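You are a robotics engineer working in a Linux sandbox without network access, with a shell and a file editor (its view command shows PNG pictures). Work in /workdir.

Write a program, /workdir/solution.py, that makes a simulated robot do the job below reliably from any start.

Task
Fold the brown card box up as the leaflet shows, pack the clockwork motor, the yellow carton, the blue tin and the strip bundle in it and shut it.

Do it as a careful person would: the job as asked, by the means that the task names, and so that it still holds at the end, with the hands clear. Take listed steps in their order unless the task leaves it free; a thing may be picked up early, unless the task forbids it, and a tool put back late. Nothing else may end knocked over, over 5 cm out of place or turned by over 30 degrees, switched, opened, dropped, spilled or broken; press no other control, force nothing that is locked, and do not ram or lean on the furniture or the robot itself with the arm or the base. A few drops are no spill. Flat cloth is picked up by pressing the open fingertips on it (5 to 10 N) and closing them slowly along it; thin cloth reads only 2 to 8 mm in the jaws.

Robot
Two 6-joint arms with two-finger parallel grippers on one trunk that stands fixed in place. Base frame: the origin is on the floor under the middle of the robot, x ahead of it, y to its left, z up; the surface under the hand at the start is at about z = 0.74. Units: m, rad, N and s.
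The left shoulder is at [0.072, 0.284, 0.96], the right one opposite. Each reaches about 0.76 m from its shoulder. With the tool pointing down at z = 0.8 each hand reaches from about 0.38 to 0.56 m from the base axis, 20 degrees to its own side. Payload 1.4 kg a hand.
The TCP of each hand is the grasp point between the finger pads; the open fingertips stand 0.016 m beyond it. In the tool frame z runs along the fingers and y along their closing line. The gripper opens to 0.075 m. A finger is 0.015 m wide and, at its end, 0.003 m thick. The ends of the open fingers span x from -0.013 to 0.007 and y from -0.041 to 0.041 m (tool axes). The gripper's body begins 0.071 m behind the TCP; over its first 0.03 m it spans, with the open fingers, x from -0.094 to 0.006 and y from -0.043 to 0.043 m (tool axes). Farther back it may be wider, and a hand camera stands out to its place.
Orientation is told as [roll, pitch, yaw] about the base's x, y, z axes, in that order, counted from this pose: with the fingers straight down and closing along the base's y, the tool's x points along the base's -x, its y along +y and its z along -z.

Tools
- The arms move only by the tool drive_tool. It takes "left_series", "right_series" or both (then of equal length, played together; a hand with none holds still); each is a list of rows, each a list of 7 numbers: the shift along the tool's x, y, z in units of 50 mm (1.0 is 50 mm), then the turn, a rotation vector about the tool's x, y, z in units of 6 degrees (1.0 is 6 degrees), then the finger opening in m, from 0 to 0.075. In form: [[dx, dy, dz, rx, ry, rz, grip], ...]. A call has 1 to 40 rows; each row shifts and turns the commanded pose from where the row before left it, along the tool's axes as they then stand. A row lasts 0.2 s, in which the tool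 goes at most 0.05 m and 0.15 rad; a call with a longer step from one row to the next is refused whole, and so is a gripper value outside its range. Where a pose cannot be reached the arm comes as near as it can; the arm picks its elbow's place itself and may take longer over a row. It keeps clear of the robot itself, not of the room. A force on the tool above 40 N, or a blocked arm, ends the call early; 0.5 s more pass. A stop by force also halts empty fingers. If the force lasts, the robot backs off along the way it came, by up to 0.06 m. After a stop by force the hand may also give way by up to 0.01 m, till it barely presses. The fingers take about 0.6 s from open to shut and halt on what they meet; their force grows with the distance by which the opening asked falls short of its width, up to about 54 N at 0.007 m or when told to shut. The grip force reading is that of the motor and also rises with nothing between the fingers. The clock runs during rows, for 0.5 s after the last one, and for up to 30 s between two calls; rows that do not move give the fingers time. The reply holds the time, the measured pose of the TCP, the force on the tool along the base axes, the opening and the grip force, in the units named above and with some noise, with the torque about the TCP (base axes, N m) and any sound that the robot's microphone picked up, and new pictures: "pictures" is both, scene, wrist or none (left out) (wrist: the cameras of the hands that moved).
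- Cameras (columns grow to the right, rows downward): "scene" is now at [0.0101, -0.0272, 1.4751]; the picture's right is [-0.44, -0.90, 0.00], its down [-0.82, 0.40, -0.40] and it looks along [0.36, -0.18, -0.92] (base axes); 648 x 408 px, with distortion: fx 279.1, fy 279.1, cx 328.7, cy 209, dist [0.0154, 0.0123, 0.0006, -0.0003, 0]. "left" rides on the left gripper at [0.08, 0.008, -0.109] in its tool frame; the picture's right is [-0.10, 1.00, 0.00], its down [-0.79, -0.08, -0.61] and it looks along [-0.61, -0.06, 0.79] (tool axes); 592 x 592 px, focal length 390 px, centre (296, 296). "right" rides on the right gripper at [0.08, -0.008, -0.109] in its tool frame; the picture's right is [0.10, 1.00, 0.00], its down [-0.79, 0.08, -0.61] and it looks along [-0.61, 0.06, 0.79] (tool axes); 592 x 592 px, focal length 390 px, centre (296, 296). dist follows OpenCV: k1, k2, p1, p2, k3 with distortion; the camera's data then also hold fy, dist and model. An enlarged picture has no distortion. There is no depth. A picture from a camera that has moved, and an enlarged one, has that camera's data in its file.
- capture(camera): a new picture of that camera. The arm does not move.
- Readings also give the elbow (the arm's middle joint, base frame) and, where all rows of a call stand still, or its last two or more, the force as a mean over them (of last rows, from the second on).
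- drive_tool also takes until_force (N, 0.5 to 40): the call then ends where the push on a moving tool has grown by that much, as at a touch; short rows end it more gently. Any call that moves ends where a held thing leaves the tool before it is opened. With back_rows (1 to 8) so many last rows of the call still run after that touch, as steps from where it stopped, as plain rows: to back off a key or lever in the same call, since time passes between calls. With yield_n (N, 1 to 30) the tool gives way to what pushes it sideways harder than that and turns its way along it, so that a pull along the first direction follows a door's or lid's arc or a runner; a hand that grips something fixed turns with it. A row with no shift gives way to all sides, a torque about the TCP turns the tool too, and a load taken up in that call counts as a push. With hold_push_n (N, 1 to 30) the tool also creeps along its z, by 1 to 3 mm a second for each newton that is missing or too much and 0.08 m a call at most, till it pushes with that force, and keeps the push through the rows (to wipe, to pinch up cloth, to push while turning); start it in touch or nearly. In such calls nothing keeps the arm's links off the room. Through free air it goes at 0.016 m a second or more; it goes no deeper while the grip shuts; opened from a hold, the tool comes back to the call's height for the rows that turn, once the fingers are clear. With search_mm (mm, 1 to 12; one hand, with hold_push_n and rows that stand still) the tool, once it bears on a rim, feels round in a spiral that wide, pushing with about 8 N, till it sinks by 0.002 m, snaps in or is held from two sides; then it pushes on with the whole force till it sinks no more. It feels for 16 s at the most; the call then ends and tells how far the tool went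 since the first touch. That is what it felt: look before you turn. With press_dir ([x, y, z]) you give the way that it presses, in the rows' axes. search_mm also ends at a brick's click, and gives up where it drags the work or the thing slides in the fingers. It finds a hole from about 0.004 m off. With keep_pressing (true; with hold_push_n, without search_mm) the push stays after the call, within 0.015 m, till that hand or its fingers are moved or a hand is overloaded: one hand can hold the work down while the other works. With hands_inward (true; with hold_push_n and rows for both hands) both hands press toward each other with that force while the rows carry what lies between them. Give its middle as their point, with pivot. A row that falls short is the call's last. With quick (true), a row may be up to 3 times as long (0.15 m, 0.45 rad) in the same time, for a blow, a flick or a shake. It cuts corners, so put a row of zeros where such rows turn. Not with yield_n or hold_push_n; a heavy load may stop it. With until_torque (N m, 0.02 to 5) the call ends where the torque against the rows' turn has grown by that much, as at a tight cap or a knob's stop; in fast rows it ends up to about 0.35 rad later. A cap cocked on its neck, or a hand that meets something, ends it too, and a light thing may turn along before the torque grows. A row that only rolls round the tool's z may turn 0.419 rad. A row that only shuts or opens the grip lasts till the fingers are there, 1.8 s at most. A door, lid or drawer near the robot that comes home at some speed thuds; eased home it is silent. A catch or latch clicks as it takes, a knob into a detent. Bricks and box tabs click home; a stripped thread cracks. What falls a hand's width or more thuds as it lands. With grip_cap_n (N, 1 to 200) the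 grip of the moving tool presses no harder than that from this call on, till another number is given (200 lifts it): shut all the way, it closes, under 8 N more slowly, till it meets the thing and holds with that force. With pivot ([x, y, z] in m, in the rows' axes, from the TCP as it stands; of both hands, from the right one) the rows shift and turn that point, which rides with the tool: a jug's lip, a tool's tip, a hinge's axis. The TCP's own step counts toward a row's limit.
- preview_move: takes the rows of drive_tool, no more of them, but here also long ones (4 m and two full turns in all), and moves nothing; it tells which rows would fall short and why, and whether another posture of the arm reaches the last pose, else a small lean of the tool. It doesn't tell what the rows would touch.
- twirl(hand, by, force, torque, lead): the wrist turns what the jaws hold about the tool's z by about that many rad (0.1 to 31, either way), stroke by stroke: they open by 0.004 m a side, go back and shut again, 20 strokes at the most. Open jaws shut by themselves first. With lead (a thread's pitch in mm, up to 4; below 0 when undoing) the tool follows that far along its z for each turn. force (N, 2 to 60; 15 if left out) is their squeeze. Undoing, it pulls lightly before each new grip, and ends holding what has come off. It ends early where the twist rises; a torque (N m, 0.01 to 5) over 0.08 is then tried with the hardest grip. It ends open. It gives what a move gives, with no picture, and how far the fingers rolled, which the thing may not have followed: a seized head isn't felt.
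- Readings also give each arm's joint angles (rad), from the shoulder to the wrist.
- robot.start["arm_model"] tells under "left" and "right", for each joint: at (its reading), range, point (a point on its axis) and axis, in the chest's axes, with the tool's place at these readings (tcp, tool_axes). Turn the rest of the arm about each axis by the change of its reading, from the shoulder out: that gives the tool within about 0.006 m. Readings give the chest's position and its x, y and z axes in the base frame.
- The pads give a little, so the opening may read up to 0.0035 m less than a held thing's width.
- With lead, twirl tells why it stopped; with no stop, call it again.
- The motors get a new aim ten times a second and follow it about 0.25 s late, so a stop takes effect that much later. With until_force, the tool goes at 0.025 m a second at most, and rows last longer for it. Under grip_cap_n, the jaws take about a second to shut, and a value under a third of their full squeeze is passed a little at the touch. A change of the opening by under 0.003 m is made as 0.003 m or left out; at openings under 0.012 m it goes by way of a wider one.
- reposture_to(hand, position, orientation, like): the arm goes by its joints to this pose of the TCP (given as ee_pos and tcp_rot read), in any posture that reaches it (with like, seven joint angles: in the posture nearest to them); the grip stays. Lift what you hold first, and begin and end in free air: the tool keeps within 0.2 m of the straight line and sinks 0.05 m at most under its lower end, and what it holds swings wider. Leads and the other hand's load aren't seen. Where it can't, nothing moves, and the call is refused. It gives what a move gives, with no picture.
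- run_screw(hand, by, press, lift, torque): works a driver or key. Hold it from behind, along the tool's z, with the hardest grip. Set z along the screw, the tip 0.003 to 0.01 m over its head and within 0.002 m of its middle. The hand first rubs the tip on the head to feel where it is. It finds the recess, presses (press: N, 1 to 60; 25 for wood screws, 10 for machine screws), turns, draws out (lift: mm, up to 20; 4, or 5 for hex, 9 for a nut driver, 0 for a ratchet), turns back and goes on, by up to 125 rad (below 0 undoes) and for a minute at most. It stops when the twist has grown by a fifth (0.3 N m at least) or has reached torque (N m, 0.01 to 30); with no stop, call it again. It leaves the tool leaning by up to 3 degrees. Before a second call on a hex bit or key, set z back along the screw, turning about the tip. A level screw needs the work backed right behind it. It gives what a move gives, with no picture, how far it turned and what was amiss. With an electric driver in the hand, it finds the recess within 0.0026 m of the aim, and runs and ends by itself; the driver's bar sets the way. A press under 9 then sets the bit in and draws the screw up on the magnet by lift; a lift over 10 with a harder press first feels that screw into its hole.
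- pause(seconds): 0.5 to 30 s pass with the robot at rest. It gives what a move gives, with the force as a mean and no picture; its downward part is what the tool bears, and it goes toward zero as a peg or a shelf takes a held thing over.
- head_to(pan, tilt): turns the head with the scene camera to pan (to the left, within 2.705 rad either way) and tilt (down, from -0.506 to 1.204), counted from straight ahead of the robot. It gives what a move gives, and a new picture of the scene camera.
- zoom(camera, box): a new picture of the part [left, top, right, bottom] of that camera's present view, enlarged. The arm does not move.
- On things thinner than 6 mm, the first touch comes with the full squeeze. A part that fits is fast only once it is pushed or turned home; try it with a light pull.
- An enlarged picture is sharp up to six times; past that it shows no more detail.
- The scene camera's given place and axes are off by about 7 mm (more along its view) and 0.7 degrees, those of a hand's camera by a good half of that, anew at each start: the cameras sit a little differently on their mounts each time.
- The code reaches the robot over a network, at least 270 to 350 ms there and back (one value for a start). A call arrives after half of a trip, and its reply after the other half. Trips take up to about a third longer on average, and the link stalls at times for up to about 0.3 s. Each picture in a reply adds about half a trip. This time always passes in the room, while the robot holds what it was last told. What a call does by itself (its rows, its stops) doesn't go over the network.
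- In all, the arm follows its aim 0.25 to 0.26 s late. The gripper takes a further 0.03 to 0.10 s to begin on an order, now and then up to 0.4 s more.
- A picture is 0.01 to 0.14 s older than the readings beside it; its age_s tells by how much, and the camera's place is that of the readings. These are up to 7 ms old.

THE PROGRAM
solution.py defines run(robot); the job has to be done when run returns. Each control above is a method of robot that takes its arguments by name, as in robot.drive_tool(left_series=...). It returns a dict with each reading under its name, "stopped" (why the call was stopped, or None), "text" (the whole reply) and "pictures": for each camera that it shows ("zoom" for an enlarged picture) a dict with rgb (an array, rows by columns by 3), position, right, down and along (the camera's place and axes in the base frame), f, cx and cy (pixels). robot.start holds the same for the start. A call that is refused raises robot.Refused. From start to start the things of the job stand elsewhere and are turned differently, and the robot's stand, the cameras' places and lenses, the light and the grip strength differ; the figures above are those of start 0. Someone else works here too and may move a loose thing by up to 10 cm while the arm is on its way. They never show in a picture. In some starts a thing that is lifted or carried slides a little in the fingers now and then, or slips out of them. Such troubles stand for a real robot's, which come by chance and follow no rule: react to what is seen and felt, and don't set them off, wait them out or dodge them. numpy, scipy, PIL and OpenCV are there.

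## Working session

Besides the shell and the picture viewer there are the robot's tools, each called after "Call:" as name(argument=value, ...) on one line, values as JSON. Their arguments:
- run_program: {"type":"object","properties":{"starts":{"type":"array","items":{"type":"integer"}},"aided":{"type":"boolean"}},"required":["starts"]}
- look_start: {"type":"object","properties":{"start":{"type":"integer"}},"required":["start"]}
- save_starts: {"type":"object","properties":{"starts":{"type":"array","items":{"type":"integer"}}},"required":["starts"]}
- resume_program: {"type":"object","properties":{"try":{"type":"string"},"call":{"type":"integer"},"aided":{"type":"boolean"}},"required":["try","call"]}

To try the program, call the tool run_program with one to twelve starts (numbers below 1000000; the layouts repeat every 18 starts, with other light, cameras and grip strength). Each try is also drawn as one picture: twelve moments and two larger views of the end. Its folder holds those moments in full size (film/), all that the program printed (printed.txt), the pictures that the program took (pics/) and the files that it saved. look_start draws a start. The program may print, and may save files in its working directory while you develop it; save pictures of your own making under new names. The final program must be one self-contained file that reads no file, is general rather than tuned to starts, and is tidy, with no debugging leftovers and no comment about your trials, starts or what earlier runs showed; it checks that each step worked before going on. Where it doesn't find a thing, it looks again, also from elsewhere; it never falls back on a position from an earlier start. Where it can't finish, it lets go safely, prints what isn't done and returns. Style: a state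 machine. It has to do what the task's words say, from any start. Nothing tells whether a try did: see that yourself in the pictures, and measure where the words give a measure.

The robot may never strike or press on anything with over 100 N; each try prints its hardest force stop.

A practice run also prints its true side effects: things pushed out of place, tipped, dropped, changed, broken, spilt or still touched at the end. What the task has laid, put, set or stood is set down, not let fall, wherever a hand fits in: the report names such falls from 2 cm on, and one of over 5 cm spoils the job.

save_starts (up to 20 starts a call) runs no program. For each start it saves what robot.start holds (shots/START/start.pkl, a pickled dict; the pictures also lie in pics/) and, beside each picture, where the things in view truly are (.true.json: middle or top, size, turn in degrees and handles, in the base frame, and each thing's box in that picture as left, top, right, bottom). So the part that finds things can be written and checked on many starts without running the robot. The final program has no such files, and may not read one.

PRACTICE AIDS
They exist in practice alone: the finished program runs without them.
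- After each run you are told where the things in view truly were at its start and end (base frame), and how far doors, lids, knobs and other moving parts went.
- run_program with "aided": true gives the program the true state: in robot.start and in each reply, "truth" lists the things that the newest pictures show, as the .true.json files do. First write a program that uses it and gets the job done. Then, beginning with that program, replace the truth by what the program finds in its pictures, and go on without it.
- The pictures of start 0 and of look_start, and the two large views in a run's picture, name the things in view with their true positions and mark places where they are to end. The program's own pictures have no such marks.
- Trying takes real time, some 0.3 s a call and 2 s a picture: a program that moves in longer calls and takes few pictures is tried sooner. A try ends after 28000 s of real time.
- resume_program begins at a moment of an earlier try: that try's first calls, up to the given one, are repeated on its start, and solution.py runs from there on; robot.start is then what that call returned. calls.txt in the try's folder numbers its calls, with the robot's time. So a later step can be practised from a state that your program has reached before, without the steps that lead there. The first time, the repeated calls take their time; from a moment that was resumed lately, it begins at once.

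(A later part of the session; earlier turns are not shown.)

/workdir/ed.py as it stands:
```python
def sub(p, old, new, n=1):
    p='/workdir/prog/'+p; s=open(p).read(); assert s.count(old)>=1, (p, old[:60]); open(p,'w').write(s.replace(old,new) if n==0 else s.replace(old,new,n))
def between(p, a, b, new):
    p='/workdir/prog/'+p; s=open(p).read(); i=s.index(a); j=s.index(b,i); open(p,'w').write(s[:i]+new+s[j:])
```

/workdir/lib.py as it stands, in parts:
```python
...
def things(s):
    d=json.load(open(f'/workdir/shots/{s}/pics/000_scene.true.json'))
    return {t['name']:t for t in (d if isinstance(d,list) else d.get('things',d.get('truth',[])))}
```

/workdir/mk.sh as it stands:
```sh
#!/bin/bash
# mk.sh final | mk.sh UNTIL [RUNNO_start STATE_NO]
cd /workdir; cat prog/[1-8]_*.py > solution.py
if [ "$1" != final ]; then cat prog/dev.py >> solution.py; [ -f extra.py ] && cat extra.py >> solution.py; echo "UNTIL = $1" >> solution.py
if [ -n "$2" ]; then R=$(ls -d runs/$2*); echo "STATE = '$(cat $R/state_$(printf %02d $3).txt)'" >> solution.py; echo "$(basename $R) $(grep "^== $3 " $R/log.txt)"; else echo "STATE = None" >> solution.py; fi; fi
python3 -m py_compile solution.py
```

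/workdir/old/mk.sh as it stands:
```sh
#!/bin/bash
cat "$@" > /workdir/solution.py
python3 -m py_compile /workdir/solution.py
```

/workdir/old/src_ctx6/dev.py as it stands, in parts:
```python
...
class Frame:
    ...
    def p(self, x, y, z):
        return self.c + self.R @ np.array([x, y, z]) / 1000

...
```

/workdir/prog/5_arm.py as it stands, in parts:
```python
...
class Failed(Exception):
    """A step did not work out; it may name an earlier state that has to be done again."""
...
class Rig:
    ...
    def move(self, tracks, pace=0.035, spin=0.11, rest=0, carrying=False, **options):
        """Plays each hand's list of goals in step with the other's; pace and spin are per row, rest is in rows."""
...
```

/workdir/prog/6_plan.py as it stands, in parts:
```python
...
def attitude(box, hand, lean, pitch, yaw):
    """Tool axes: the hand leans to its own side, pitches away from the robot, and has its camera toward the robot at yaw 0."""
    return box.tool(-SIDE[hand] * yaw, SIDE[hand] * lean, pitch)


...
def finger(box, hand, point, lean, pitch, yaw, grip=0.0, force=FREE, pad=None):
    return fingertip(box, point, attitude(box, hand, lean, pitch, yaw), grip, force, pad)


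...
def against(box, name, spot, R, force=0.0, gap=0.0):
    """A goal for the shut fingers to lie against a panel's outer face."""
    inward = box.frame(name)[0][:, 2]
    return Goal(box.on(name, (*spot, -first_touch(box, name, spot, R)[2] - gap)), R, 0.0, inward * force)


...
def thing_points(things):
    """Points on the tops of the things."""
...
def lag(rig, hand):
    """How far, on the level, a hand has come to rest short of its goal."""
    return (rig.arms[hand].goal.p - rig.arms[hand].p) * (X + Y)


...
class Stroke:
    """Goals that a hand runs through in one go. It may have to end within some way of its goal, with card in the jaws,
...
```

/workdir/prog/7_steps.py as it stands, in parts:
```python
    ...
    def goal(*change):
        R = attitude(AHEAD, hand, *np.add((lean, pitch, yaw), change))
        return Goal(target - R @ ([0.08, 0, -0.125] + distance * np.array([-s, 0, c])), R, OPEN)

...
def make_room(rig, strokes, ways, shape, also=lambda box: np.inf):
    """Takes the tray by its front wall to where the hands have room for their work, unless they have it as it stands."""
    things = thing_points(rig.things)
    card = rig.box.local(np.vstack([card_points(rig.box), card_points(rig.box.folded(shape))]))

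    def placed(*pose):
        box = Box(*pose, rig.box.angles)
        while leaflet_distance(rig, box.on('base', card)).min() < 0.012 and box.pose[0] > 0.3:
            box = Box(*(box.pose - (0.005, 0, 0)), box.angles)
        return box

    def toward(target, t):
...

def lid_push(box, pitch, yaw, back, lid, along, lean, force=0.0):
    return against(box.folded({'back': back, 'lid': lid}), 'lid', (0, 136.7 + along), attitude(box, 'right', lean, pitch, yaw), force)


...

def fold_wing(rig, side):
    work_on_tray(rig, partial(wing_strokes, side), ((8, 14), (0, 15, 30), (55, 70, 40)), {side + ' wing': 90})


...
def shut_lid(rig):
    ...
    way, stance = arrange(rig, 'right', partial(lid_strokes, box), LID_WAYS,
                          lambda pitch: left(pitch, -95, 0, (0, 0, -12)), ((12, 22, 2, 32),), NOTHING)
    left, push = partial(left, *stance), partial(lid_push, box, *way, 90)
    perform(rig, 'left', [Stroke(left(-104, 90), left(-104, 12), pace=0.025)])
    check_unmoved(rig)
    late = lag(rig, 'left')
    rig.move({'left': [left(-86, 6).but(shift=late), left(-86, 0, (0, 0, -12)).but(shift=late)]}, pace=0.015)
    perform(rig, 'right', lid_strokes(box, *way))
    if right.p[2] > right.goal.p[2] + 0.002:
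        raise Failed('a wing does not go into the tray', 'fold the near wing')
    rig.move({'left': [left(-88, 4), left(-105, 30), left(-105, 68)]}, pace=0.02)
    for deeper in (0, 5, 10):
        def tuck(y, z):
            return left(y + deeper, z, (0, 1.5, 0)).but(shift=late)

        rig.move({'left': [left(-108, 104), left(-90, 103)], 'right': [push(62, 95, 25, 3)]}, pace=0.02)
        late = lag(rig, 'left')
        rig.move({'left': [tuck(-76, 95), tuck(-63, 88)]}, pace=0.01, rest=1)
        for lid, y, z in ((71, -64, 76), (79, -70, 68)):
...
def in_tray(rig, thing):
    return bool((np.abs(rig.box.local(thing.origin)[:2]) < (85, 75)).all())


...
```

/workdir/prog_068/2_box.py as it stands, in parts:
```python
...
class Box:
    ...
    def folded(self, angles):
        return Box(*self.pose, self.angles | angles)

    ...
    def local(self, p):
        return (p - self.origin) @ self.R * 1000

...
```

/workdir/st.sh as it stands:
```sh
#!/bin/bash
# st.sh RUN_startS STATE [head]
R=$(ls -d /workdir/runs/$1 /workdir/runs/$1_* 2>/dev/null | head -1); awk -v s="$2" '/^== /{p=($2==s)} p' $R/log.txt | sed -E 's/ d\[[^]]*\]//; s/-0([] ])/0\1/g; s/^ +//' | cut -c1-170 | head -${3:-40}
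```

```bash
cd /workdir; ./st.sh 075_start33 22 140
```

```text
== 22 shut the lid call 481 t1108
look 482 [430.  33. 170.] BW2 LID12 m0 | 0 -4 0 LID9
choose make_room [12, 0] 33 0.1s
choose arrange [12, 0] 33 0.0s
choose arrange [12] 34 0.0s
~ 483 l[-5 -107 94]e[0 -3 3]F[0 1 -1] | 0 -4 0 
. 484 l[-6 -105 15]e[-1 -1 2]F[0 1 -1] | 0 -4 0 
. 486 l[-3 -89 3]e[0 -4 2]F[-1 2 -13] | 0 -4 0 
~ 487 r[-6 336 122]e[-1 1 1]F[0 -1 0] | 0 -4 0 
. 488 r[-6 320 10]e[-1 0 1]F[0 0 0] | 0 -4 0 
. 489 r[-4 274 8]e[1 -1 -1]F[0 1 1] | 0 -4 0 
. 490 r[0 245 58]e[0 2 -2]F[0 0 0] | 0 -5 0 BW14 LID17
. 491 r[2 189 121]e[2 3 -5]F[0 0 1] | 0 -5 0 BW28 LID30
. 492 r[0 152 113]e[0 3 0]F[0 -2 -1] | 0 -5 0 BW36 LID35
. 493 r[-4 137 63]e[-4 3 3]F[0 -2 -2] | 0 -7 0 BW34
. 494 r[-3 119 36]e[-3 7 1]F[0 -5 -2] | 0 -7 1 NBE85 BW41 LID27
. 495 r[-1 108 36]e[-1 9 -6]F[0 -4 0] | 0 -7 1 BW49 LID21
. 496 r[0 92 39]e[0 7 -7]F[0 -4 0] | 0 -7 1 FBE88 NBE88 BW69 LID16
. 497 r[5 89 53]e[5 12 -18]F[0 -2 2] | 3 -7 -1/3 BW72
. 498 r[7 79 59]e[7 15 -20]F[0 -2 2] | 2 -7 -1 BW88
. 499 r[7 71 67]e[7 33 -24]F[0 -6 -1] | 2 -8 -1 FBE90 NBE90 BW90 LID27
. 500 r[14 65 72]e[14 66 -32]F[0 -10 -2] | 7 -9 -3/3 FBE95 NBE93 LID37
. 501 l[-5 -110 63]e[0 -5 -6]F[0 1 1] | 3 -46 -3 WT85 NBE90 LID26
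. 502 l[-5 -91 102]e[0 -1 -2]F[0 0 0] r[8 16 87]e[8 17 -17]F[0 -2 0] | 2 -55 -3 
. 503 l[-5 -56 95]e[0 6 6]F[0 1 -1] | 2 -55 -3 
. 504 l[-5 -56 83]e[-1 6 6]F[0 0 -1] r[8 11 86]e[8 19 -4]F[-1 -4 -5] | 2 -55 -3 LID29 FL80
. 505 l[-5 -65 74]e[0 4 5]F[0 1 -1] r[8 9 85]e[8 20 7]F[-2 -6 -9] | 2 -55 -3 LID33
. 506 l[-1 -121 93]e[4 -1 -8]F[0 -1 2] r[7 1 78]e[7 14 11]F[-2 -5 -10] | 2 -55 -3 LID53 FL49
. 507 l[-4 -91 103]e[1 -1 -1]F[0 0 0] r[7 7 85]e[7 8 -19]F[0 -1 2] | 2 -55 -3 LID38 FL61
. 508 l[-7 -55 94]e[-1 2 5]F[0 2 -1] | 2 -55 -3 LID30 FL87
. 509 l[-7 -55 83]e[-1 3 6]F[0 1 -1] r[8 9 86]e[8 17 -5]F[-1 -4 -5] | 2 -55 -3 LID32 FL97
. 510 l[-7 -62 73]e[-2 2 4]F[0 1 -1] r[8 7 85]e[8 18 7]F[-2 -6 -9] | 2 -55 -3 LID36
. 511 l[-2 -121 92]e[3 -1 -9]F[0 0 2] r[7 -1 78]e[7 12 11]F[-2 -5 -10] | 2 -55 -3 LID54 FL46
. 512 l[-4 -90 100]e[0 0 -4]F[0 0 1] r[6 8 85]e[6 9 -19]F[1 0 2] | 2 -55 -3 LID37 FL61
. 513 l[-5 -53 93]e[1 0 4]F[-1 2 -1] | 2 -55 -3 LID29 FL90
. 514 l[-5 -52 83]e[1 2 6]F[0 2 -1] r[8 10 86]e[8 17 -4]F[-1 -4 -5] | 2 -55 -3 LID31 FL100
. 515 l[-5 -60 72]e[0 0 3]F[0 2 -1] r[8 7 85]e[8 18 7]F[-2 -6 -9] | 2 -55 -3 LID35
. 516 l[-1 -122 93]e[4 -2 -8]F[0 0 2] r[7 -1 78]e[7 12 11]F[-2 -5 -10] | 2 -55 -3 LID54 FL43
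!FAIL shut the lid the flap does not go in
. 517 l[-1 -122 91]e[0 0 -2]F[0 0 1] r[7 0 79]e[0 1 1]F[0 0 0] | 2 -55 -3 LID52 FL61
choose withdraw [0.06, 0.02, 0] 62 0.0s
. 518 l[9 -161 150]e[2 2 -5]F[0 -1 2] | 2 -55 -3 
~ 519 l[155 -303 289]e[0 2 -1]F[0 0 0] | 2 -55 -3 
s l 0 -2 -1 -> 0 -1 -0
choose withdraw [0.06, 0.02, 0] 116 0.0s
. 521 r[19 23 148]e[2 2 -5]F[0 0 1] | 2 -55 -3 NBE88 BW70 LID34
~ 522 r[19 483 289]e[2 0 -1]F[0 0 0] | 2 -55 -3 NBE86 LID27
s r -2 0 -1 -> -1 0 0
look 524 [438.  84. 166.] BW50 LID24 m1 | 1 -3 0 LID27
!choose make_room:rplay@0 [12, 0] -35 0.3s
!choose make_room:lavoid@0 [0.43, 0.035, 170, 12, 0] -65 1.3s
choose make_room [15] 95 0.0s
~ 525 l[12 -79 110]e[-1 -1 1]F[0 0 0]o49.9 | 1 -3 0 BW46
. 526 l[12 -78 76]e[-1 0 2]F[0 0 -1]o49.9 | 1 -3 0 
. 528 l[10 -78 24]e[-3 0 3]F[0 0 -1]o49.9 | 1 -3 0 
. 529 l[11 -79 23]e[-2 -1 2]F[0 0 -1]o8.6 | 1 -1 0 IW96
. 530 l[11 -34 24]e[-3 -6 2]F[0 1 -1]o8.6 | -5 41 4 
. 531 l[14 -81 97]e[1 -2 -4]F[0 0 2]o34.6 | -2 -7 1 
~ 532 l[153 -303 288]e[-2 0 -2]F[0 0 1]o34.6 | -2 -7 1 
s l 2 0 -2 -> 1 0 -1
look 534 [432.  36. 170.]  m2 | -1 -7 0 
choose make_room [12, 0] 33 0.1s
choose arrange [12, 0] 33 0.0s
choose arrange [12] 34 0.0s
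~ 535 l[-4 -106 91]e[1 -2 0]F[0 1 0] | -1 -7 0 
. 536 l[-7 -104 15]e[-3 0 2]F[0 0 0] | -1 -7 0 
. 538 l[-2 -89 3]e[0 -3 2]F[0 1 -13] | 0 -6 0 
~ 539 r[-6 338 123]e[-1 3 2]F[-1 -2 -2] | 0 -6 0 
. 540 r[-7 322 12]e[-3 2 3]F[0 -2 -1] | 0 -6 0 
. 541 r[-5 276 7]e[0 1 -2]F[0 0 0] | 0 -6 0 
. 542 r[0 242 60]e[0 -1 0]F[0 1 1] | 0 -6 0 
. 543 r[2 187 123]e[2 1 -3]F[0 0 1] | 0 -6 0 
. 544 r[0 150 114]e[0 1 1]F[0 -1 -1] | 0 -6 0 
. 545 r[0 135 61]e[0 0 1]F[0 0 0] | 0 -6 0 
. 546 r[0 110 38]e[0 -1 3]F[0 -1 -1] | -1 -7 0 BW49 LID25
. 547 r[1 100 41]e[1 0 -2]F[0 -1 1] | -1 -7 0 BW60
. 548 r[1 84 46]e[1 -1 0]F[0 -2 0] | -1 -7 0 NBE89 BW82
. 549 r[2 81 63]e[2 3 -8]F[0 -1 1] | 0 -7 0 BW85
. 550 r[3 72 66]e[3 8 -13]F[1 -1 1] | 0 -7 0 BW90 LID29
. 551 r[5 59 76]e[5 20 -15]F[0 -5 -1] | 1 -8 0 LID44
. 552 r[5 12 93]e[5 13 -10]F[0 -3 -2] | 1 -8 0 LID61
. 553 l[-2 -103 65]e[3 2 -4]F[0 -1 1] | 1 -8 0 
. 554 l[-5 -94 101]e[0 -4 -3]F[0 1 0] r[5 9 94]e[5 10 -9]F[0 -3 -2] | 1 -8 0 FL69
. 555 l[-6 -60 91]e[-1 0 2]F[0 2 -1] | 1 -8 0 FL121
. 556 l[-6 -61 77]e[-1 -1 0]F[0 2 0] r[5 5 87]e[5 12 -3]F[-1 -3 -5] | 1 -8 0 LID68 FL124
. 557 l[-4 -67 67]e[1 -1 -2]F[0 2 0] r[5 1 78]e[5 12 0]F[-1 -4 -6] | 1 -8 0 LID76
. 558 l[-3 -118 96]e[2 2 -5]F[0 -1 1] r[5 -2 60]e[5 12 -7]F[0 -2 -4] | 1 -8 0 LID90 FL90
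. 559 l[-3 -171 128]e[2 -1 -3]F[0 0 1] r[4 -2 57]e[4 12 -3]F[0 -2 -7] | 1 -8 0 LID92 FL88
. 560 r[0 -11 145]e[0 3 -6]F[0 0 1] | 1 -8 0 FBE91 BW88
~ 561 r[19 484 291]e[-3 -2 1]F[0 0 0] | 1 -8 0 
s r 3 1 1 -> 1 0 -0
~ 563 l[153 -302 289]e[-1 1 -1]F[0 0 0] | 1 -8 0 
s l 0 -1 -1 -> 0 -2 -1
look 565 [432.  40. 170.] BW92 LID90 m0 | 1 -3 1 LID92
```

```bash
cd /workdir && cat > /tmp/e.py <<'EOF'
from ed import *
between('7_steps.py', "def lid_push(box", "def fold_wing(rig", '''def lid_push(box, pitch, yaw, back, lid, along, lean, force=0.0, gap=0.0):
    return against(box.folded({'back': back, 'lid': lid}), 'lid', (0, 136.7 + along), attitude(box, 'right', lean, pitch, yaw), force, gap)


def lid_strokes(box, pitch, yaw):
    """Gets under the lid, creases the back wall upright so that the wings will clear the ears, and pushes the lid over
    till its flap hangs above the front wall."""
    def wall(back, force, gap=0):
        return against(box.folded({'back': back}), 'back', (0, 128), attitude(box, 'right', 50, pitch, yaw), force, gap)

    push = partial(lid_push, box, pitch, yaw)
    under = [finger(box, 'right', (0, y, z), 50, pitch, yaw) for y, z in ((335, 120), (320, 8), (275, 8))]
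    lift = [push(*k, 50) for k in ((20, 10, 115), (35, 25, 110), (40, 35, 80), (40, 35, 25))]
    over = ((70, 26, 60, 45, 0.5), (90, 30, 62, 42, 1.5), (90, 48, 80, 34, 2.5), (90, 62, 95, 25, 3))
    return [Stroke(*under[:2]), Stroke(under[2], *lift, wall(55, 1), wall(72, 3), wall(90, 5), pace=0.02, rest=20),
            Stroke(wall(75, 1), wall(50, 0, 8), push(45, 24, 60, 48, 0, 8), pace=0.02),
            Stroke(*[push(*k) for k in over], pace=0.012, rest=1)]


''')
sub('7_steps.py', """    if right.p[2] > right.goal.p[2] + 0.002:
        raise Failed('a wing does not go into the tray', 'fold the near wing')
""", """    if right.p[2] > right.goal.p[2] + 0.002 or np.linalg.norm(lag(rig, 'right')) > 0.026:
        raise Failed('a wing does not go into the tray', 'fold the near wing')
""")
EOF
python3 /tmp/e.py; cat > extra.py <<'EOF'
_play = play
def play(rig, hand, strokes):
    for s in strokes:
        if len(s.goals) in (3, 4, 8) and s.pace in (0.02, 0.012) and hand == 'right' and sys._getframe(2).f_code.co_name == 'shut_lid':
            for g in s.goals[:-1]: rig.move({hand: [g]}, pace=s.pace)
            s = Stroke(s.goals[-1], pace=s.pace, rest=s.rest)
        _play(rig, hand, [s])
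EOF
ls runs | tail -5; ./mk.sh 99 075_start33 22
```

```text
073_start31
073_start33
073_start34
074_start33
075_start33
075_start33 == 22 shut the lid call 481 t1108
```

Call:
resume_program(try="075_start33", call=481, aided=true)

```text
start 33: the program ran to its end; ended at 1206 s after 44 calls; force stops 0; side effects: none; picture: runs/076_start33/film.png
truly, at the start (base frame, m): brown card box middle [0.453, 0.123, 0.741], turned 174.0 degrees; clockwork motor middle [0.454, -0.298, 0.751], turned 84.0 degrees; brown card box inside top [0.453, 0.121, 0.743], turned 174.0 degrees; yellow carton middle [0.294, 0.391, 0.751], turned 88.0 degrees; blue tin middle [0.412, 0.488, 0.751], turned 62.0 degrees; strip bundle middle [0.297, -0.243, 0.748], turned -63.0 degrees; brown card box right lid wing middle [0.324, -0.082, 0.741], turned to 0.0 degrees (shut 90.0, open 0.0); brown card box right back ear middle [0.324, 0.027, 0.741], turned to 0.0 degrees (shut 90.0, open 0.0); brown card box lid middle [0.432, -0.09, 0.741], turned to 0.0 degrees (shut 90.0, open 0.0); brown card box back wall middle [0.442, 0.014, 0.741], turned to -0.0 degrees (shut 90.0, open 0.0); brown card box right side middle [0.335, 0.134, 0.741], turned to 0.0 degrees (shut 90.0, open 0.0); brown card box right front ear middle [0.345, 0.241, 0.741], turned to -0.0 degrees (shut 90.0, open 0.0); brown card box lid flap middle [0.422, -0.189, 0.741], turned to 0.0 degrees (shut 90.0, open 0.0); brown card box front wall middle [0.464, 0.231, 0.741], turned to -0.0 degrees (shut 90.0, open 0.0); brown card box wall top middle [0.467, 0.262, 0.741], turned to -0.0 degrees (shut 90.0, open 0.0); brown card box left lid wing middle [0.539, -0.104, 0.741], turned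 to 0.0 degrees (shut 90.0, open 0.0)
truly, at the end (base frame, m): brown card box middle [0.433, 0.041, 0.741], turned 169.0 degrees; brown card box inside top [0.432, 0.039, 0.743], turned 169.0 degrees; blue tin middle [0.47, 0.064, 0.754], turned -137.0 degrees; brown card box right front ear middle [0.386, 0.129, 0.769], turned to 89.6 degrees (shut 90.0, open 0.0); brown card box wall top middle [0.447, 0.118, 0.797], turned to 84.7 degrees (shut 90.0, open 0.0); brown card box front wall middle [0.447, 0.121, 0.769], turned to 89.5 degrees (shut 90.0, open 0.0); brown card box inner wall middle [0.446, 0.114, 0.77], turned to 94.5 degrees (shut 90.0, open 0.0); brown card box lid flap middle [0.445, 0.11, 0.767], turned to 85.2 degrees (shut 90.0, open 0.0); brown card box right side middle [0.342, 0.058, 0.769], turned to 89.7 degrees (shut 90.0, open 0.0); brown card box right lid wing middle [0.347, 0.052, 0.772], turned to 90.9 degrees (shut 90.0, open 0.0); brown card box lid middle [0.431, 0.034, 0.793], turned to 94.6 degrees (shut 90.0, open 0.0)
truly, parts that move: brown card box right lid wing turns from 90 (shut) to 0 (open) degrees: 0 at the start, 0 to 152.7 on the way, 90.9 at the end; brown card box right back ear turns from 90 (shut) to 0 (open) degrees: 0 at the start, 0 to 90 on the way, 90 at the end; brown card box lid turns from 90 (shut) to 0 (open) degrees: 0 at the start, 0 to 94.6 on the way, 94.6 at the end; brown card box back wall turns from 90 (shut) to 0 (open) degrees: -0 at the start, -0 to 90.5 on the way, 87.6 at the end; brown card box right side turns from 90 (shut) to 0 (open) degrees: 0 at the start, 0 to 89.7 on the way, 89.7 at the end; brown card box right front ear turns from 90 (shut) to 0 (open) degrees: -0 at the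 start, -0 to 89.9 on the way, 89.6 at the end; brown card box lid flap turns from 90 (shut) to 0 (open) degrees: 0 at the start, -16.5 to 132.5 on the way, 85.2 at the end; brown card box front wall turns from 90 (shut) to 0 (open) degrees: -0 at the start, -0 to 90.4 on the way, 89.5 at the end
The box is folded, packed and shut.
```

```bash
cd /workdir && ./st.sh 076_start33 22 140
```

```text
== 22 shut the lid call 481 t0
look 482 [430.  33. 170.] BW2 LID12 m0 | 0 -4 0 LID9
choose make_room [12, 0] 33 0.1s
choose arrange [12, 0] 33 0.0s
choose arrange [12] 34 0.0s
~ 483 l[-5 -106 94]e[0 -2 3]F[0 1 -1] | 0 -4 0 
. 484 l[-6 -105 15]e[-1 -1 2]F[0 1 -1] | 0 -4 0 
. 486 l[-3 -89 3]e[0 -4 2]F[-1 2 -13] | 0 -4 0 
~ 487 r[-6 335 122]e[-1 0 1]F[0 0 0] | 0 -4 0 
. 488 r[-7 320 9]e[-2 0 0]F[0 0 0] | 0 -4 0 
. 489 r[-5 275 8]e[0 0 -1]F[0 1 1] | 0 -4 0 
. 490 r[-1 244 57]e[-1 1 -3]F[0 1 1] | 0 -6 0 LID17
. 491 r[3 189 121]e[3 3 -5]F[0 0 1] | 0 -6 0 LID30
. 492 r[0 151 113]e[0 3 0]F[0 -1 -1] | 0 -6 0 BW35 LID36
. 493 r[-4 136 63]e[-4 2 2]F[0 -2 -1] | 0 -7 0 LID34
. 494 r[-5 120 40]e[-5 7 3]F[0 -6 -3] | 0 -7 1 NBE85 BW42 LID26
. 495 r[0 103 43]e[0 3 -1]F[0 -4 1] | 0 -7 1 NBE87 BW59 LID16
. 496 r[0 80 51]e[0 -5 3]F[0 -3 1] | 0 -7 0 FBE89 NBE89 BW88
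. 497 r[-1 97 45]e[-1 -1 -1]F[0 0 1] | 0 -7 0 NBE88 BW67
. 498 r[-1 121 31]e[-1 -1 3]F[0 -1 -1] | 0 -7 0 NBE86 BW48
. 499 r[2 154 89]e[2 0 -3]F[0 1 1] | 0 -7 0 BW45
. 500 r[2 99 110]e[2 1 -4]F[0 0 1] | 0 -7 0 BW68 LID21
. 501 r[0 52 112]e[0 -1 0]F[0 -1 0] | 0 -7 0 BW89 LID27
. 502 r[1 33 104]e[1 9 -8]F[0 -3 -1] | 0 -7 0 LID44
. 503 r[2 9 94]e[2 11 -10]F[0 -2 -2] | 0 -7 0 LID61
. 504 l[-2 -105 65]e[3 0 -4]F[0 -1 1] | 0 -7 0 
. 505 l[-5 -91 101]e[0 -1 -3]F[0 0 1] r[3 9 94]e[3 10 -10]F[0 -2 -2] | 0 -7 0 
. 506 l[-6 -63 92]e[-2 -1 3]F[0 2 -1] | 0 -7 0 FL115
. 507 l[-6 -64 77]e[-2 -1 0]F[0 2 0] r[3 5 87]e[3 12 -4]F[0 -3 -4] | 0 -7 0 LID68 FL120
. 508 l[-4 -70 67]e[0 -1 -2]F[0 2 1] r[3 2 77]e[3 13 -1]F[-1 -3 -5] | 0 -7 0 LID76 FL116
. 509 l[-4 -119 97]e[1 1 -4]F[0 -1 1] r[3 -1 61]e[3 12 -6]F[0 -2 -4] | 0 -7 0 NBE90 LID90 FL91
. 510 l[-4 -171 128]e[0 -1 -3]F[0 0 1] r[2 -2 58]e[2 12 -3]F[0 -2 -7] | 0 -7 0 LID92 FL88
. 511 r[-1 -11 148]e[-1 3 -3]F[0 0 0] | 0 -7 0 
~ 512 r[16 483 290]e[0 0 0]F[0 0 0] | 0 -7 0 
s r 0 0 0 -> 1 0 -1
~ 514 l[151 -303 291]e[-4 2 1]F[0 0 0] | 0 -7 0 
s l 3 -3 1 -> 1 -1 -0
look 516 [431.  37. 170.] BW92 LID91 m0 | 0 -3 0 LID92
```

```bash
cd /workdir && rm extra.py && cat > /tmp/e.py <<'EOF'
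from ed import *
sub('7_steps.py', """    things = thing_points(rig.things)
    card = rig.box.local(""", """    things = thing_points({name: thing for name, thing in rig.things.items() if not in_tray(rig, thing)})
    card = rig.box.local(""")
EOF
python3 /tmp/e.py; ./mk.sh 99 && cat dry.sh && (timeout 500 ./dry.sh 1 11 12 14 17 13 16 2>&1 | tail -30)
```

```text
#!/bin/bash
cd /workdir; OMP_NUM_THREADS=1 W=${W:-70} python3 dry.py "$@" 2>&1 | grep -v '^The box' | tr '\n' ' ' | sed -E "s/ +/ /g; s/ ([0-9]+ t[0-9]+ n)/\n\1/g; s/ [0-9.]+s//g; s/'tray': //g"; echo
1 t976 n367 {} 14T[0.43, 0.035, 170, 8, 30, 55] 25 15T[0.43, 0.035, 155, 8, 0, 55] 25 17T[0.43, 0.035, 170, 12, 0] 25
11 t971 n369 {} 14T[0.43, 0.035, 170, 8, 30, 55] 25 15T[0.43, 0.035, 155, 8, 0, 55] 25 17T[0.43, 0.035, 170, 12, 0] 25
12 t974 n367 {} 14T[0.43, 0.035, 170, 8, 30, 55] 25 15T[0.43, 0.035, 155, 8, 0, 55] 25 17T[0.43, 0.035, 170, 12, 0] 25
14 t1017 n378 {} 14T[0.43, 0.035, 170, 8, 30, 55] 25 15T[0.43, 0.035, 155, 8, 0, 55] 25 17T[0.43, 0.035, 170, 12, 0] 25
17 t982 n370 {} 14T[0.43, 0.035, 170, 8, 30, 55] 25 15T[0.43, 0.035, 155, 8, 0, 55] 25 17T[0.43, 0.035, 170, 12, 0] 25
13 t1042 n394 {} 5:!arrange:lleaf@1 [38, 20, 50] -1 14T[0.43, 0.035, 170, 8, 30, 70] 12 15T[0.43, 0.035, 155, 8, 0, 55] 25 17T[0.43, 0.035, 170, 12, 0] 25
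16 t1041 n394 {} 9:!! {lbody: -1} call 180 14T[0.43, 0.1, 170, 8, 30, 55] 24 15T[0.43, 0.035, 155, 8, 0, 55] 25 17T[0.43, 0.035, 170, 12, 0] 25 
```

Call:
run_program(starts=[19,29,30,32,35,49,52,39,45,44,36,41], aided=true)

```text
start 19: the program ran to its end; ended at 1383 s after 588 calls; force stops 0; side effects: none; picture: runs/077_start19/film.png
truly, at the start (base frame, m): brown card box middle [0.48, 0.066, 0.741], turned -151.0 degrees; clockwork motor middle [0.619, -0.383, 0.751], turned -99.0 degrees; brown card box inside top [0.481, 0.065, 0.743], turned -151.0 degrees; yellow carton middle [0.379, 0.463, 0.751], turned 79.0 degrees; blue tin middle [0.398, 0.375, 0.751], turned 35.0 degrees; strip bundle middle [0.5, -0.328, 0.748], turned -72.0 degrees; brown card box right front ear middle [0.323, 0.102, 0.741], turned to -0.0 degrees (shut 90.0, open 0.0); brown card box inner wall middle [0.396, 0.215, 0.741], turned to -0.0 degrees (shut 90.0, open 0.0); brown card box wall top middle [0.411, 0.188, 0.741], turned to -0.0 degrees (shut 90.0, open 0.0); brown card box front wall middle [0.426, 0.162, 0.741], turned to -0.0 degrees (shut 90.0, open 0.0); brown card box right side middle [0.376, 0.008, 0.741], turned to 0.0 degrees (shut 90.0, open 0.0); brown card box left front ear middle [0.531, 0.219, 0.741], turned to -0.0 degrees (shut 90.0, open 0.0); brown card box right back ear middle [0.429, -0.086, 0.741], turned to 0.0 degrees (shut 90.0, open 0.0); brown card box left side middle [0.584, 0.125, 0.741], turned to 0.0 degrees (shut 90.0, open 0.0); brown card box back wall middle [0.534, -0.029, 0.741], turned to -0.0 degrees (shut 90.0, open 0.0); brown card box right lid wing middle [0.492, -0.176, 0.741], turned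 to 0.0 degrees (shut 90.0, open 0.0)
truly, at the end (base frame, m): brown card box middle [0.432, 0.047, 0.741], turned 169.0 degrees; blue tin middle [0.457, 0.012, 0.754], turned -26.0 degrees; brown card box wall top middle [0.446, 0.124, 0.797], turned to 86.0 degrees (shut 90.0, open 0.0); brown card box front wall middle [0.447, 0.128, 0.769], turned to 89.5 degrees (shut 90.0, open 0.0); brown card box inner wall middle [0.445, 0.121, 0.77], turned to 93.2 degrees (shut 90.0, open 0.0); brown card box lid flap middle [0.444, 0.116, 0.768], turned to 85.7 degrees (shut 90.0, open 0.0); brown card box right side middle [0.341, 0.064, 0.769], turned to 89.7 degrees (shut 90.0, open 0.0); brown card box right lid wing middle [0.345, 0.059, 0.772], turned to 90.5 degrees (shut 90.0, open 0.0); brown card box lid middle [0.43, 0.04, 0.794], turned to 94.1 degrees (shut 90.0, open 0.0)
truly, parts that move: brown card box right front ear turns from 90 (shut) to 0 (open) degrees: -0 at the start, -43.2 to 152.8 on the way, 89.6 at the end; brown card box inner wall turns from 90 (shut) to 0 (open) degrees: -0 at the start, -0.3 to 107.2 on the way, 93.2 at the end; brown card box wall top turns from 90 (shut) to 0 (open) degrees: -0 at the start, -0 to 97.1 on the way, 86 at the end; brown card box front wall turns from 90 (shut) to 0 (open) degrees: -0 at the start, -0 to 90.5 on the way, 89.5 at the end; brown card box right side turns from 90 (shut) to 0 (open) degrees: 0 at the start, -1 to 150.8 on the way, 89.7 at the end; brown card box left front ear turns from 90 (shut) to 0 (open) degrees: -0 at the start, -27.7 to 146.5 on the way, 89.6 at the end; brown card box right back ear turns from 90 (shut) to 0 (open) degrees: 0 at the start, -43.2 to 154.5 on the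 way, 90 at the end; brown card box left side turns from 90 (shut) to 0 (open) degrees: 0 at the start, 0 to 146.4 on the way, 89.8 at the end
raise the front wall: the jaws did not get the card
pack the clockwork motor: a move was cut short: stopped in row 4 (right hand): the held thing left the tool; the commanded pose is now the measured one
pack the clockwork motor: the jaws did not get the clockwork motor
pack the clockwork motor: the jaws did not get the clockwork motor
The box is folded, packed and shut.

start 29: the program ran to its end; ended at 1570 s after 676 calls; force stops 0; side effects: none; picture: runs/077_start29/film.png
truly, at the start (base frame, m): brown card box middle [0.433, -0.061, 0.741], turned 167.0 degrees; clockwork motor middle [0.604, -0.539, 0.751], turned 133.0 degrees; brown card box inside top [0.433, -0.062, 0.743], turned 167.0 degrees; yellow carton middle [0.35, 0.217, 0.751], turned -5.0 degrees; blue tin middle [0.625, 0.297, 0.751], turned -56.0 degrees; strip bundle middle [0.471, -0.432, 0.748], turned 170.0 degrees; brown card box right front ear middle [0.341, 0.071, 0.741], turned to -0.0 degrees (shut 90.0, open 0.0); brown card box lid middle [0.387, -0.269, 0.741], turned to -0.0 degrees (shut 90.0, open 0.0); brown card box right lid wing middle [0.28, -0.248, 0.741], turned to 0.0 degrees (shut 90.0, open 0.0); brown card box lid flap middle [0.365, -0.366, 0.741], turned to 0.0 degrees (shut 90.0, open 0.0); brown card box back wall middle [0.409, -0.167, 0.741], turned to -0.0 degrees (shut 90.0, open 0.0); brown card box right side middle [0.317, -0.034, 0.741], turned to -0.0 degrees (shut 90.0, open 0.0); brown card box left lid wing middle [0.491, -0.296, 0.741], turned to 0.0 degrees (shut 90.0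, open 0.0); brown card box front wall middle [0.457, 0.046, 0.741], turned to -0.0 degrees (shut 90.0, open 0.0); brown card box right back ear middle [0.294, -0.139, 0.741], turned to 0.0 degrees (shut 90.0, open 0.0); brown card box wall top middle [0.464, 0.076, 0.741], turned to -0.0 degrees (shut 90.0, open 0.0)
truly, at the end (base frame, m): brown card box middle [0.418, 0.055, 0.741], turned 170.0 degrees; clockwork motor middle [0.372, 0.097, 0.754], turned 162.0 degrees; brown card box inside top [0.417, 0.054, 0.743], turned 170.0 degrees; yellow carton middle [0.463, 0.074, 0.754], turned -10.0 degrees; blue tin middle [0.446, 0.02, 0.754], turned -152.0 degrees; strip bundle middle [0.36, 0.02, 0.751], turned -153.0 degrees; brown card box wall top middle [0.431, 0.133, 0.797], turned to 84.9 degrees (shut 90.0, open 0.0); brown card box front wall middle [0.432, 0.136, 0.769], turned to 89.5 degrees (shut 90.0, open 0.0); brown card box inner wall middle [0.431, 0.129, 0.77], turned to 94.3 degrees (shut 90.0, open 0.0); brown card box lid flap middle [0.407, -0.006, 0.935], turned to 76.1 degrees (shut 90.0, open 0.0); brown card box right side middle [0.327, 0.071, 0.769], turned to 88.9 degrees (shut 90.0, open 0.0); brown card box right lid wing middle [0.318, -0.008, 0.858], turned to 90.9 degrees (shut 90.0, open 0.0); brown card box lid middle [0.4, -0.044, 0.859], turned to 50.6 degrees (shut 90.0, open 0.0)
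truly, parts that move: brown card box right front ear turns from 90 (shut) to 0 (open) degrees: -0 at the start, -43.6 to 154.3 on the way, 89.6 at the end; brown card box lid turns from 90 (shut) to 0 (open) degrees: -0 at the start, -1.9 to 83.8 on the way, 50.6 at the end; brown card box right lid wing turns from 90 (shut) to 0 (open) degrees: 0 at the start, 0 to 155.3 on the way, 90.9 at the end; brown card box lid flap turns from 90 (shut) to 0 (open) degrees: 0 at the start, -19.2 to 132.9 on the way, 76.1 at the end; brown card box back wall turns from 90 (shut) to 0 (open) degrees: -0 at the start, -0 to 90.5 on the way, 82.5 at the end; brown card box right side turns from 90 (shut) to 0 (open) degrees: -0 at the start, -0.2 to 151 on the way, 88.9 at the end; brown card box left lid wing turns from 90 (shut) to 0 (open) degrees: 0 at the start, -1.5 to 153.1 on the way, 90.1 at the end; brown card box front wall turns from 90 (shut) to 0 (open) degrees: -0 at the start, -0 to 90.5 on the way, 89.5 at the end
shut the lid: the flap does not go in
press the lid home: the lid does not go right down
press the lid home: the lid does not go right down
press the lid home: the lid does not go right down
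press the lid home: the lid does not go right down
press the lid home: the lid has sprung open
Not done: shut the lid, press the lid home.

start 30: the program ran to its end; ended at 1212 s after 525 calls; force stops 0; side effects: none; picture: runs/077_start30/film.png
truly, at the start (base frame, m): brown card box middle [0.423, -0.047, 0.741], turned -169.0 degrees; clockwork motor middle [0.651, -0.41, 0.751], turned -14.0 degrees; brown card box inside top [0.424, -0.048, 0.743], turned -169.0 degrees; yellow carton middle [0.348, 0.287, 0.751], turned 140.0 degrees; blue tin middle [0.572, 0.221, 0.751], turned 120.0 degrees; strip bundle middle [0.583, -0.527, 0.748], turned -20.0 degrees; brown card box right back ear middle [0.328, -0.176, 0.741], turned to 0.0 degrees (shut 90.0, open 0.0); brown card box right front ear middle [0.285, 0.035, 0.741], turned to -0.0 degrees (shut 90.0, open 0.0); brown card box wall top middle [0.395, 0.091, 0.741], turned to -0.0 degrees (shut 90.0, open 0.0); brown card box inner wall middle [0.389, 0.12, 0.741], turned to -0.0 degrees (shut 90.0, open 0.0); brown card box front wall middle [0.401, 0.06, 0.741], turned to -0.0 degrees (shut 90.0, open 0.0); brown card box right lid wing middle [0.36, -0.281, 0.741], turned to 0.0 degrees (shut 90.0, open 0.0); brown card box back wall middle [0.445, -0.154, 0.741], turned to -0.0 degrees (shut 90.0, open 0.0); brown card box lid middle [0.466, -0.256, 0.741], turned to 0.0 degrees (shut 90.0, open 0.0); brown card box right side middle [0.306, -0.071, 0.741], turned to 0.0 degrees (shut 90.0, open 0.0); brown card box left front ear middle [0.518, 0.082, 0.741], turned to -0.0 degrees (shut 90.0, open 0.0)
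truly, at the end (base frame, m): brown card box middle [0.432, 0.036, 0.741], turned 169.0 degrees; blue tin middle [0.456, -0.004, 0.754], turned 90.0 degrees; brown card box wall top middle [0.446, 0.113, 0.797], turned to 86.6 degrees (shut 90.0, open 0.0); brown card box front wall middle [0.447, 0.117, 0.769], turned to 89.5 degrees (shut 90.0, open 0.0); brown card box inner wall middle [0.446, 0.11, 0.77], turned to 92.7 degrees (shut 90.0, open 0.0); brown card box lid flap middle [0.445, 0.105, 0.767], turned to 85.3 degrees (shut 90.0, open 0.0); brown card box right side middle [0.342, 0.053, 0.769], turned to 89.7 degrees (shut 90.0, open 0.0); brown card box right lid wing middle [0.346, 0.048, 0.772], turned to 92.1 degrees (shut 90.0, open 0.0); brown card box lid middle [0.431, 0.029, 0.793], turned to 94.5 degrees (shut 90.0, open 0.0)
truly, parts that move: brown card box right back ear turns from 90 (shut) to 0 (open) degrees: 0 at the start, -34.8 to 160.4 on the way, 91.8 at the end; brown card box right front ear turns from 90 (shut) to 0 (open) degrees: -0 at the start, -34.9 to 154.4 on the way, 89.6 at the end; brown card box wall top turns from 90 (shut) to 0 (open) degrees: -0 at the start, -0 to 97.4 on the way, 86.6 at the end; brown card box inner wall turns from 90 (shut) to 0 (open) degrees: -0 at the start, -1.2 to 101.6 on the way, 92.7 at the end; brown card box front wall turns from 90 (shut) to 0 (open) degrees: -0 at the start, -0 to 90.6 on the way, 89.5 at the end; brown card box right lid wing turns from 90 (shut) to 0 (open) degrees: 0 at the start, 0 to 154.8 on the way, 92.1 at the end; brown card box back wall turns from 90 (shut) to 0 (open) degrees: -0 at the start, -0 to 90.5 on the way, 87.9 at the end; brown card box lid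 turns from 90 (shut) to 0 (open) degrees: 0 at the start, -1.9 to 94.6 on the way, 94.5 at the end
pack the clockwork motor: the jaws did not get the clockwork motor
pack the clockwork motor: a move was cut short: stopped in row 4 (right hand): the held thing left the tool; the commanded pose is now the measured one
The box is folded, packed and shut.

start 32: the program ran to its end; ended at 1293 s after 574 calls; force stops 0; side effects: none; picture: runs/077_start32/film.png
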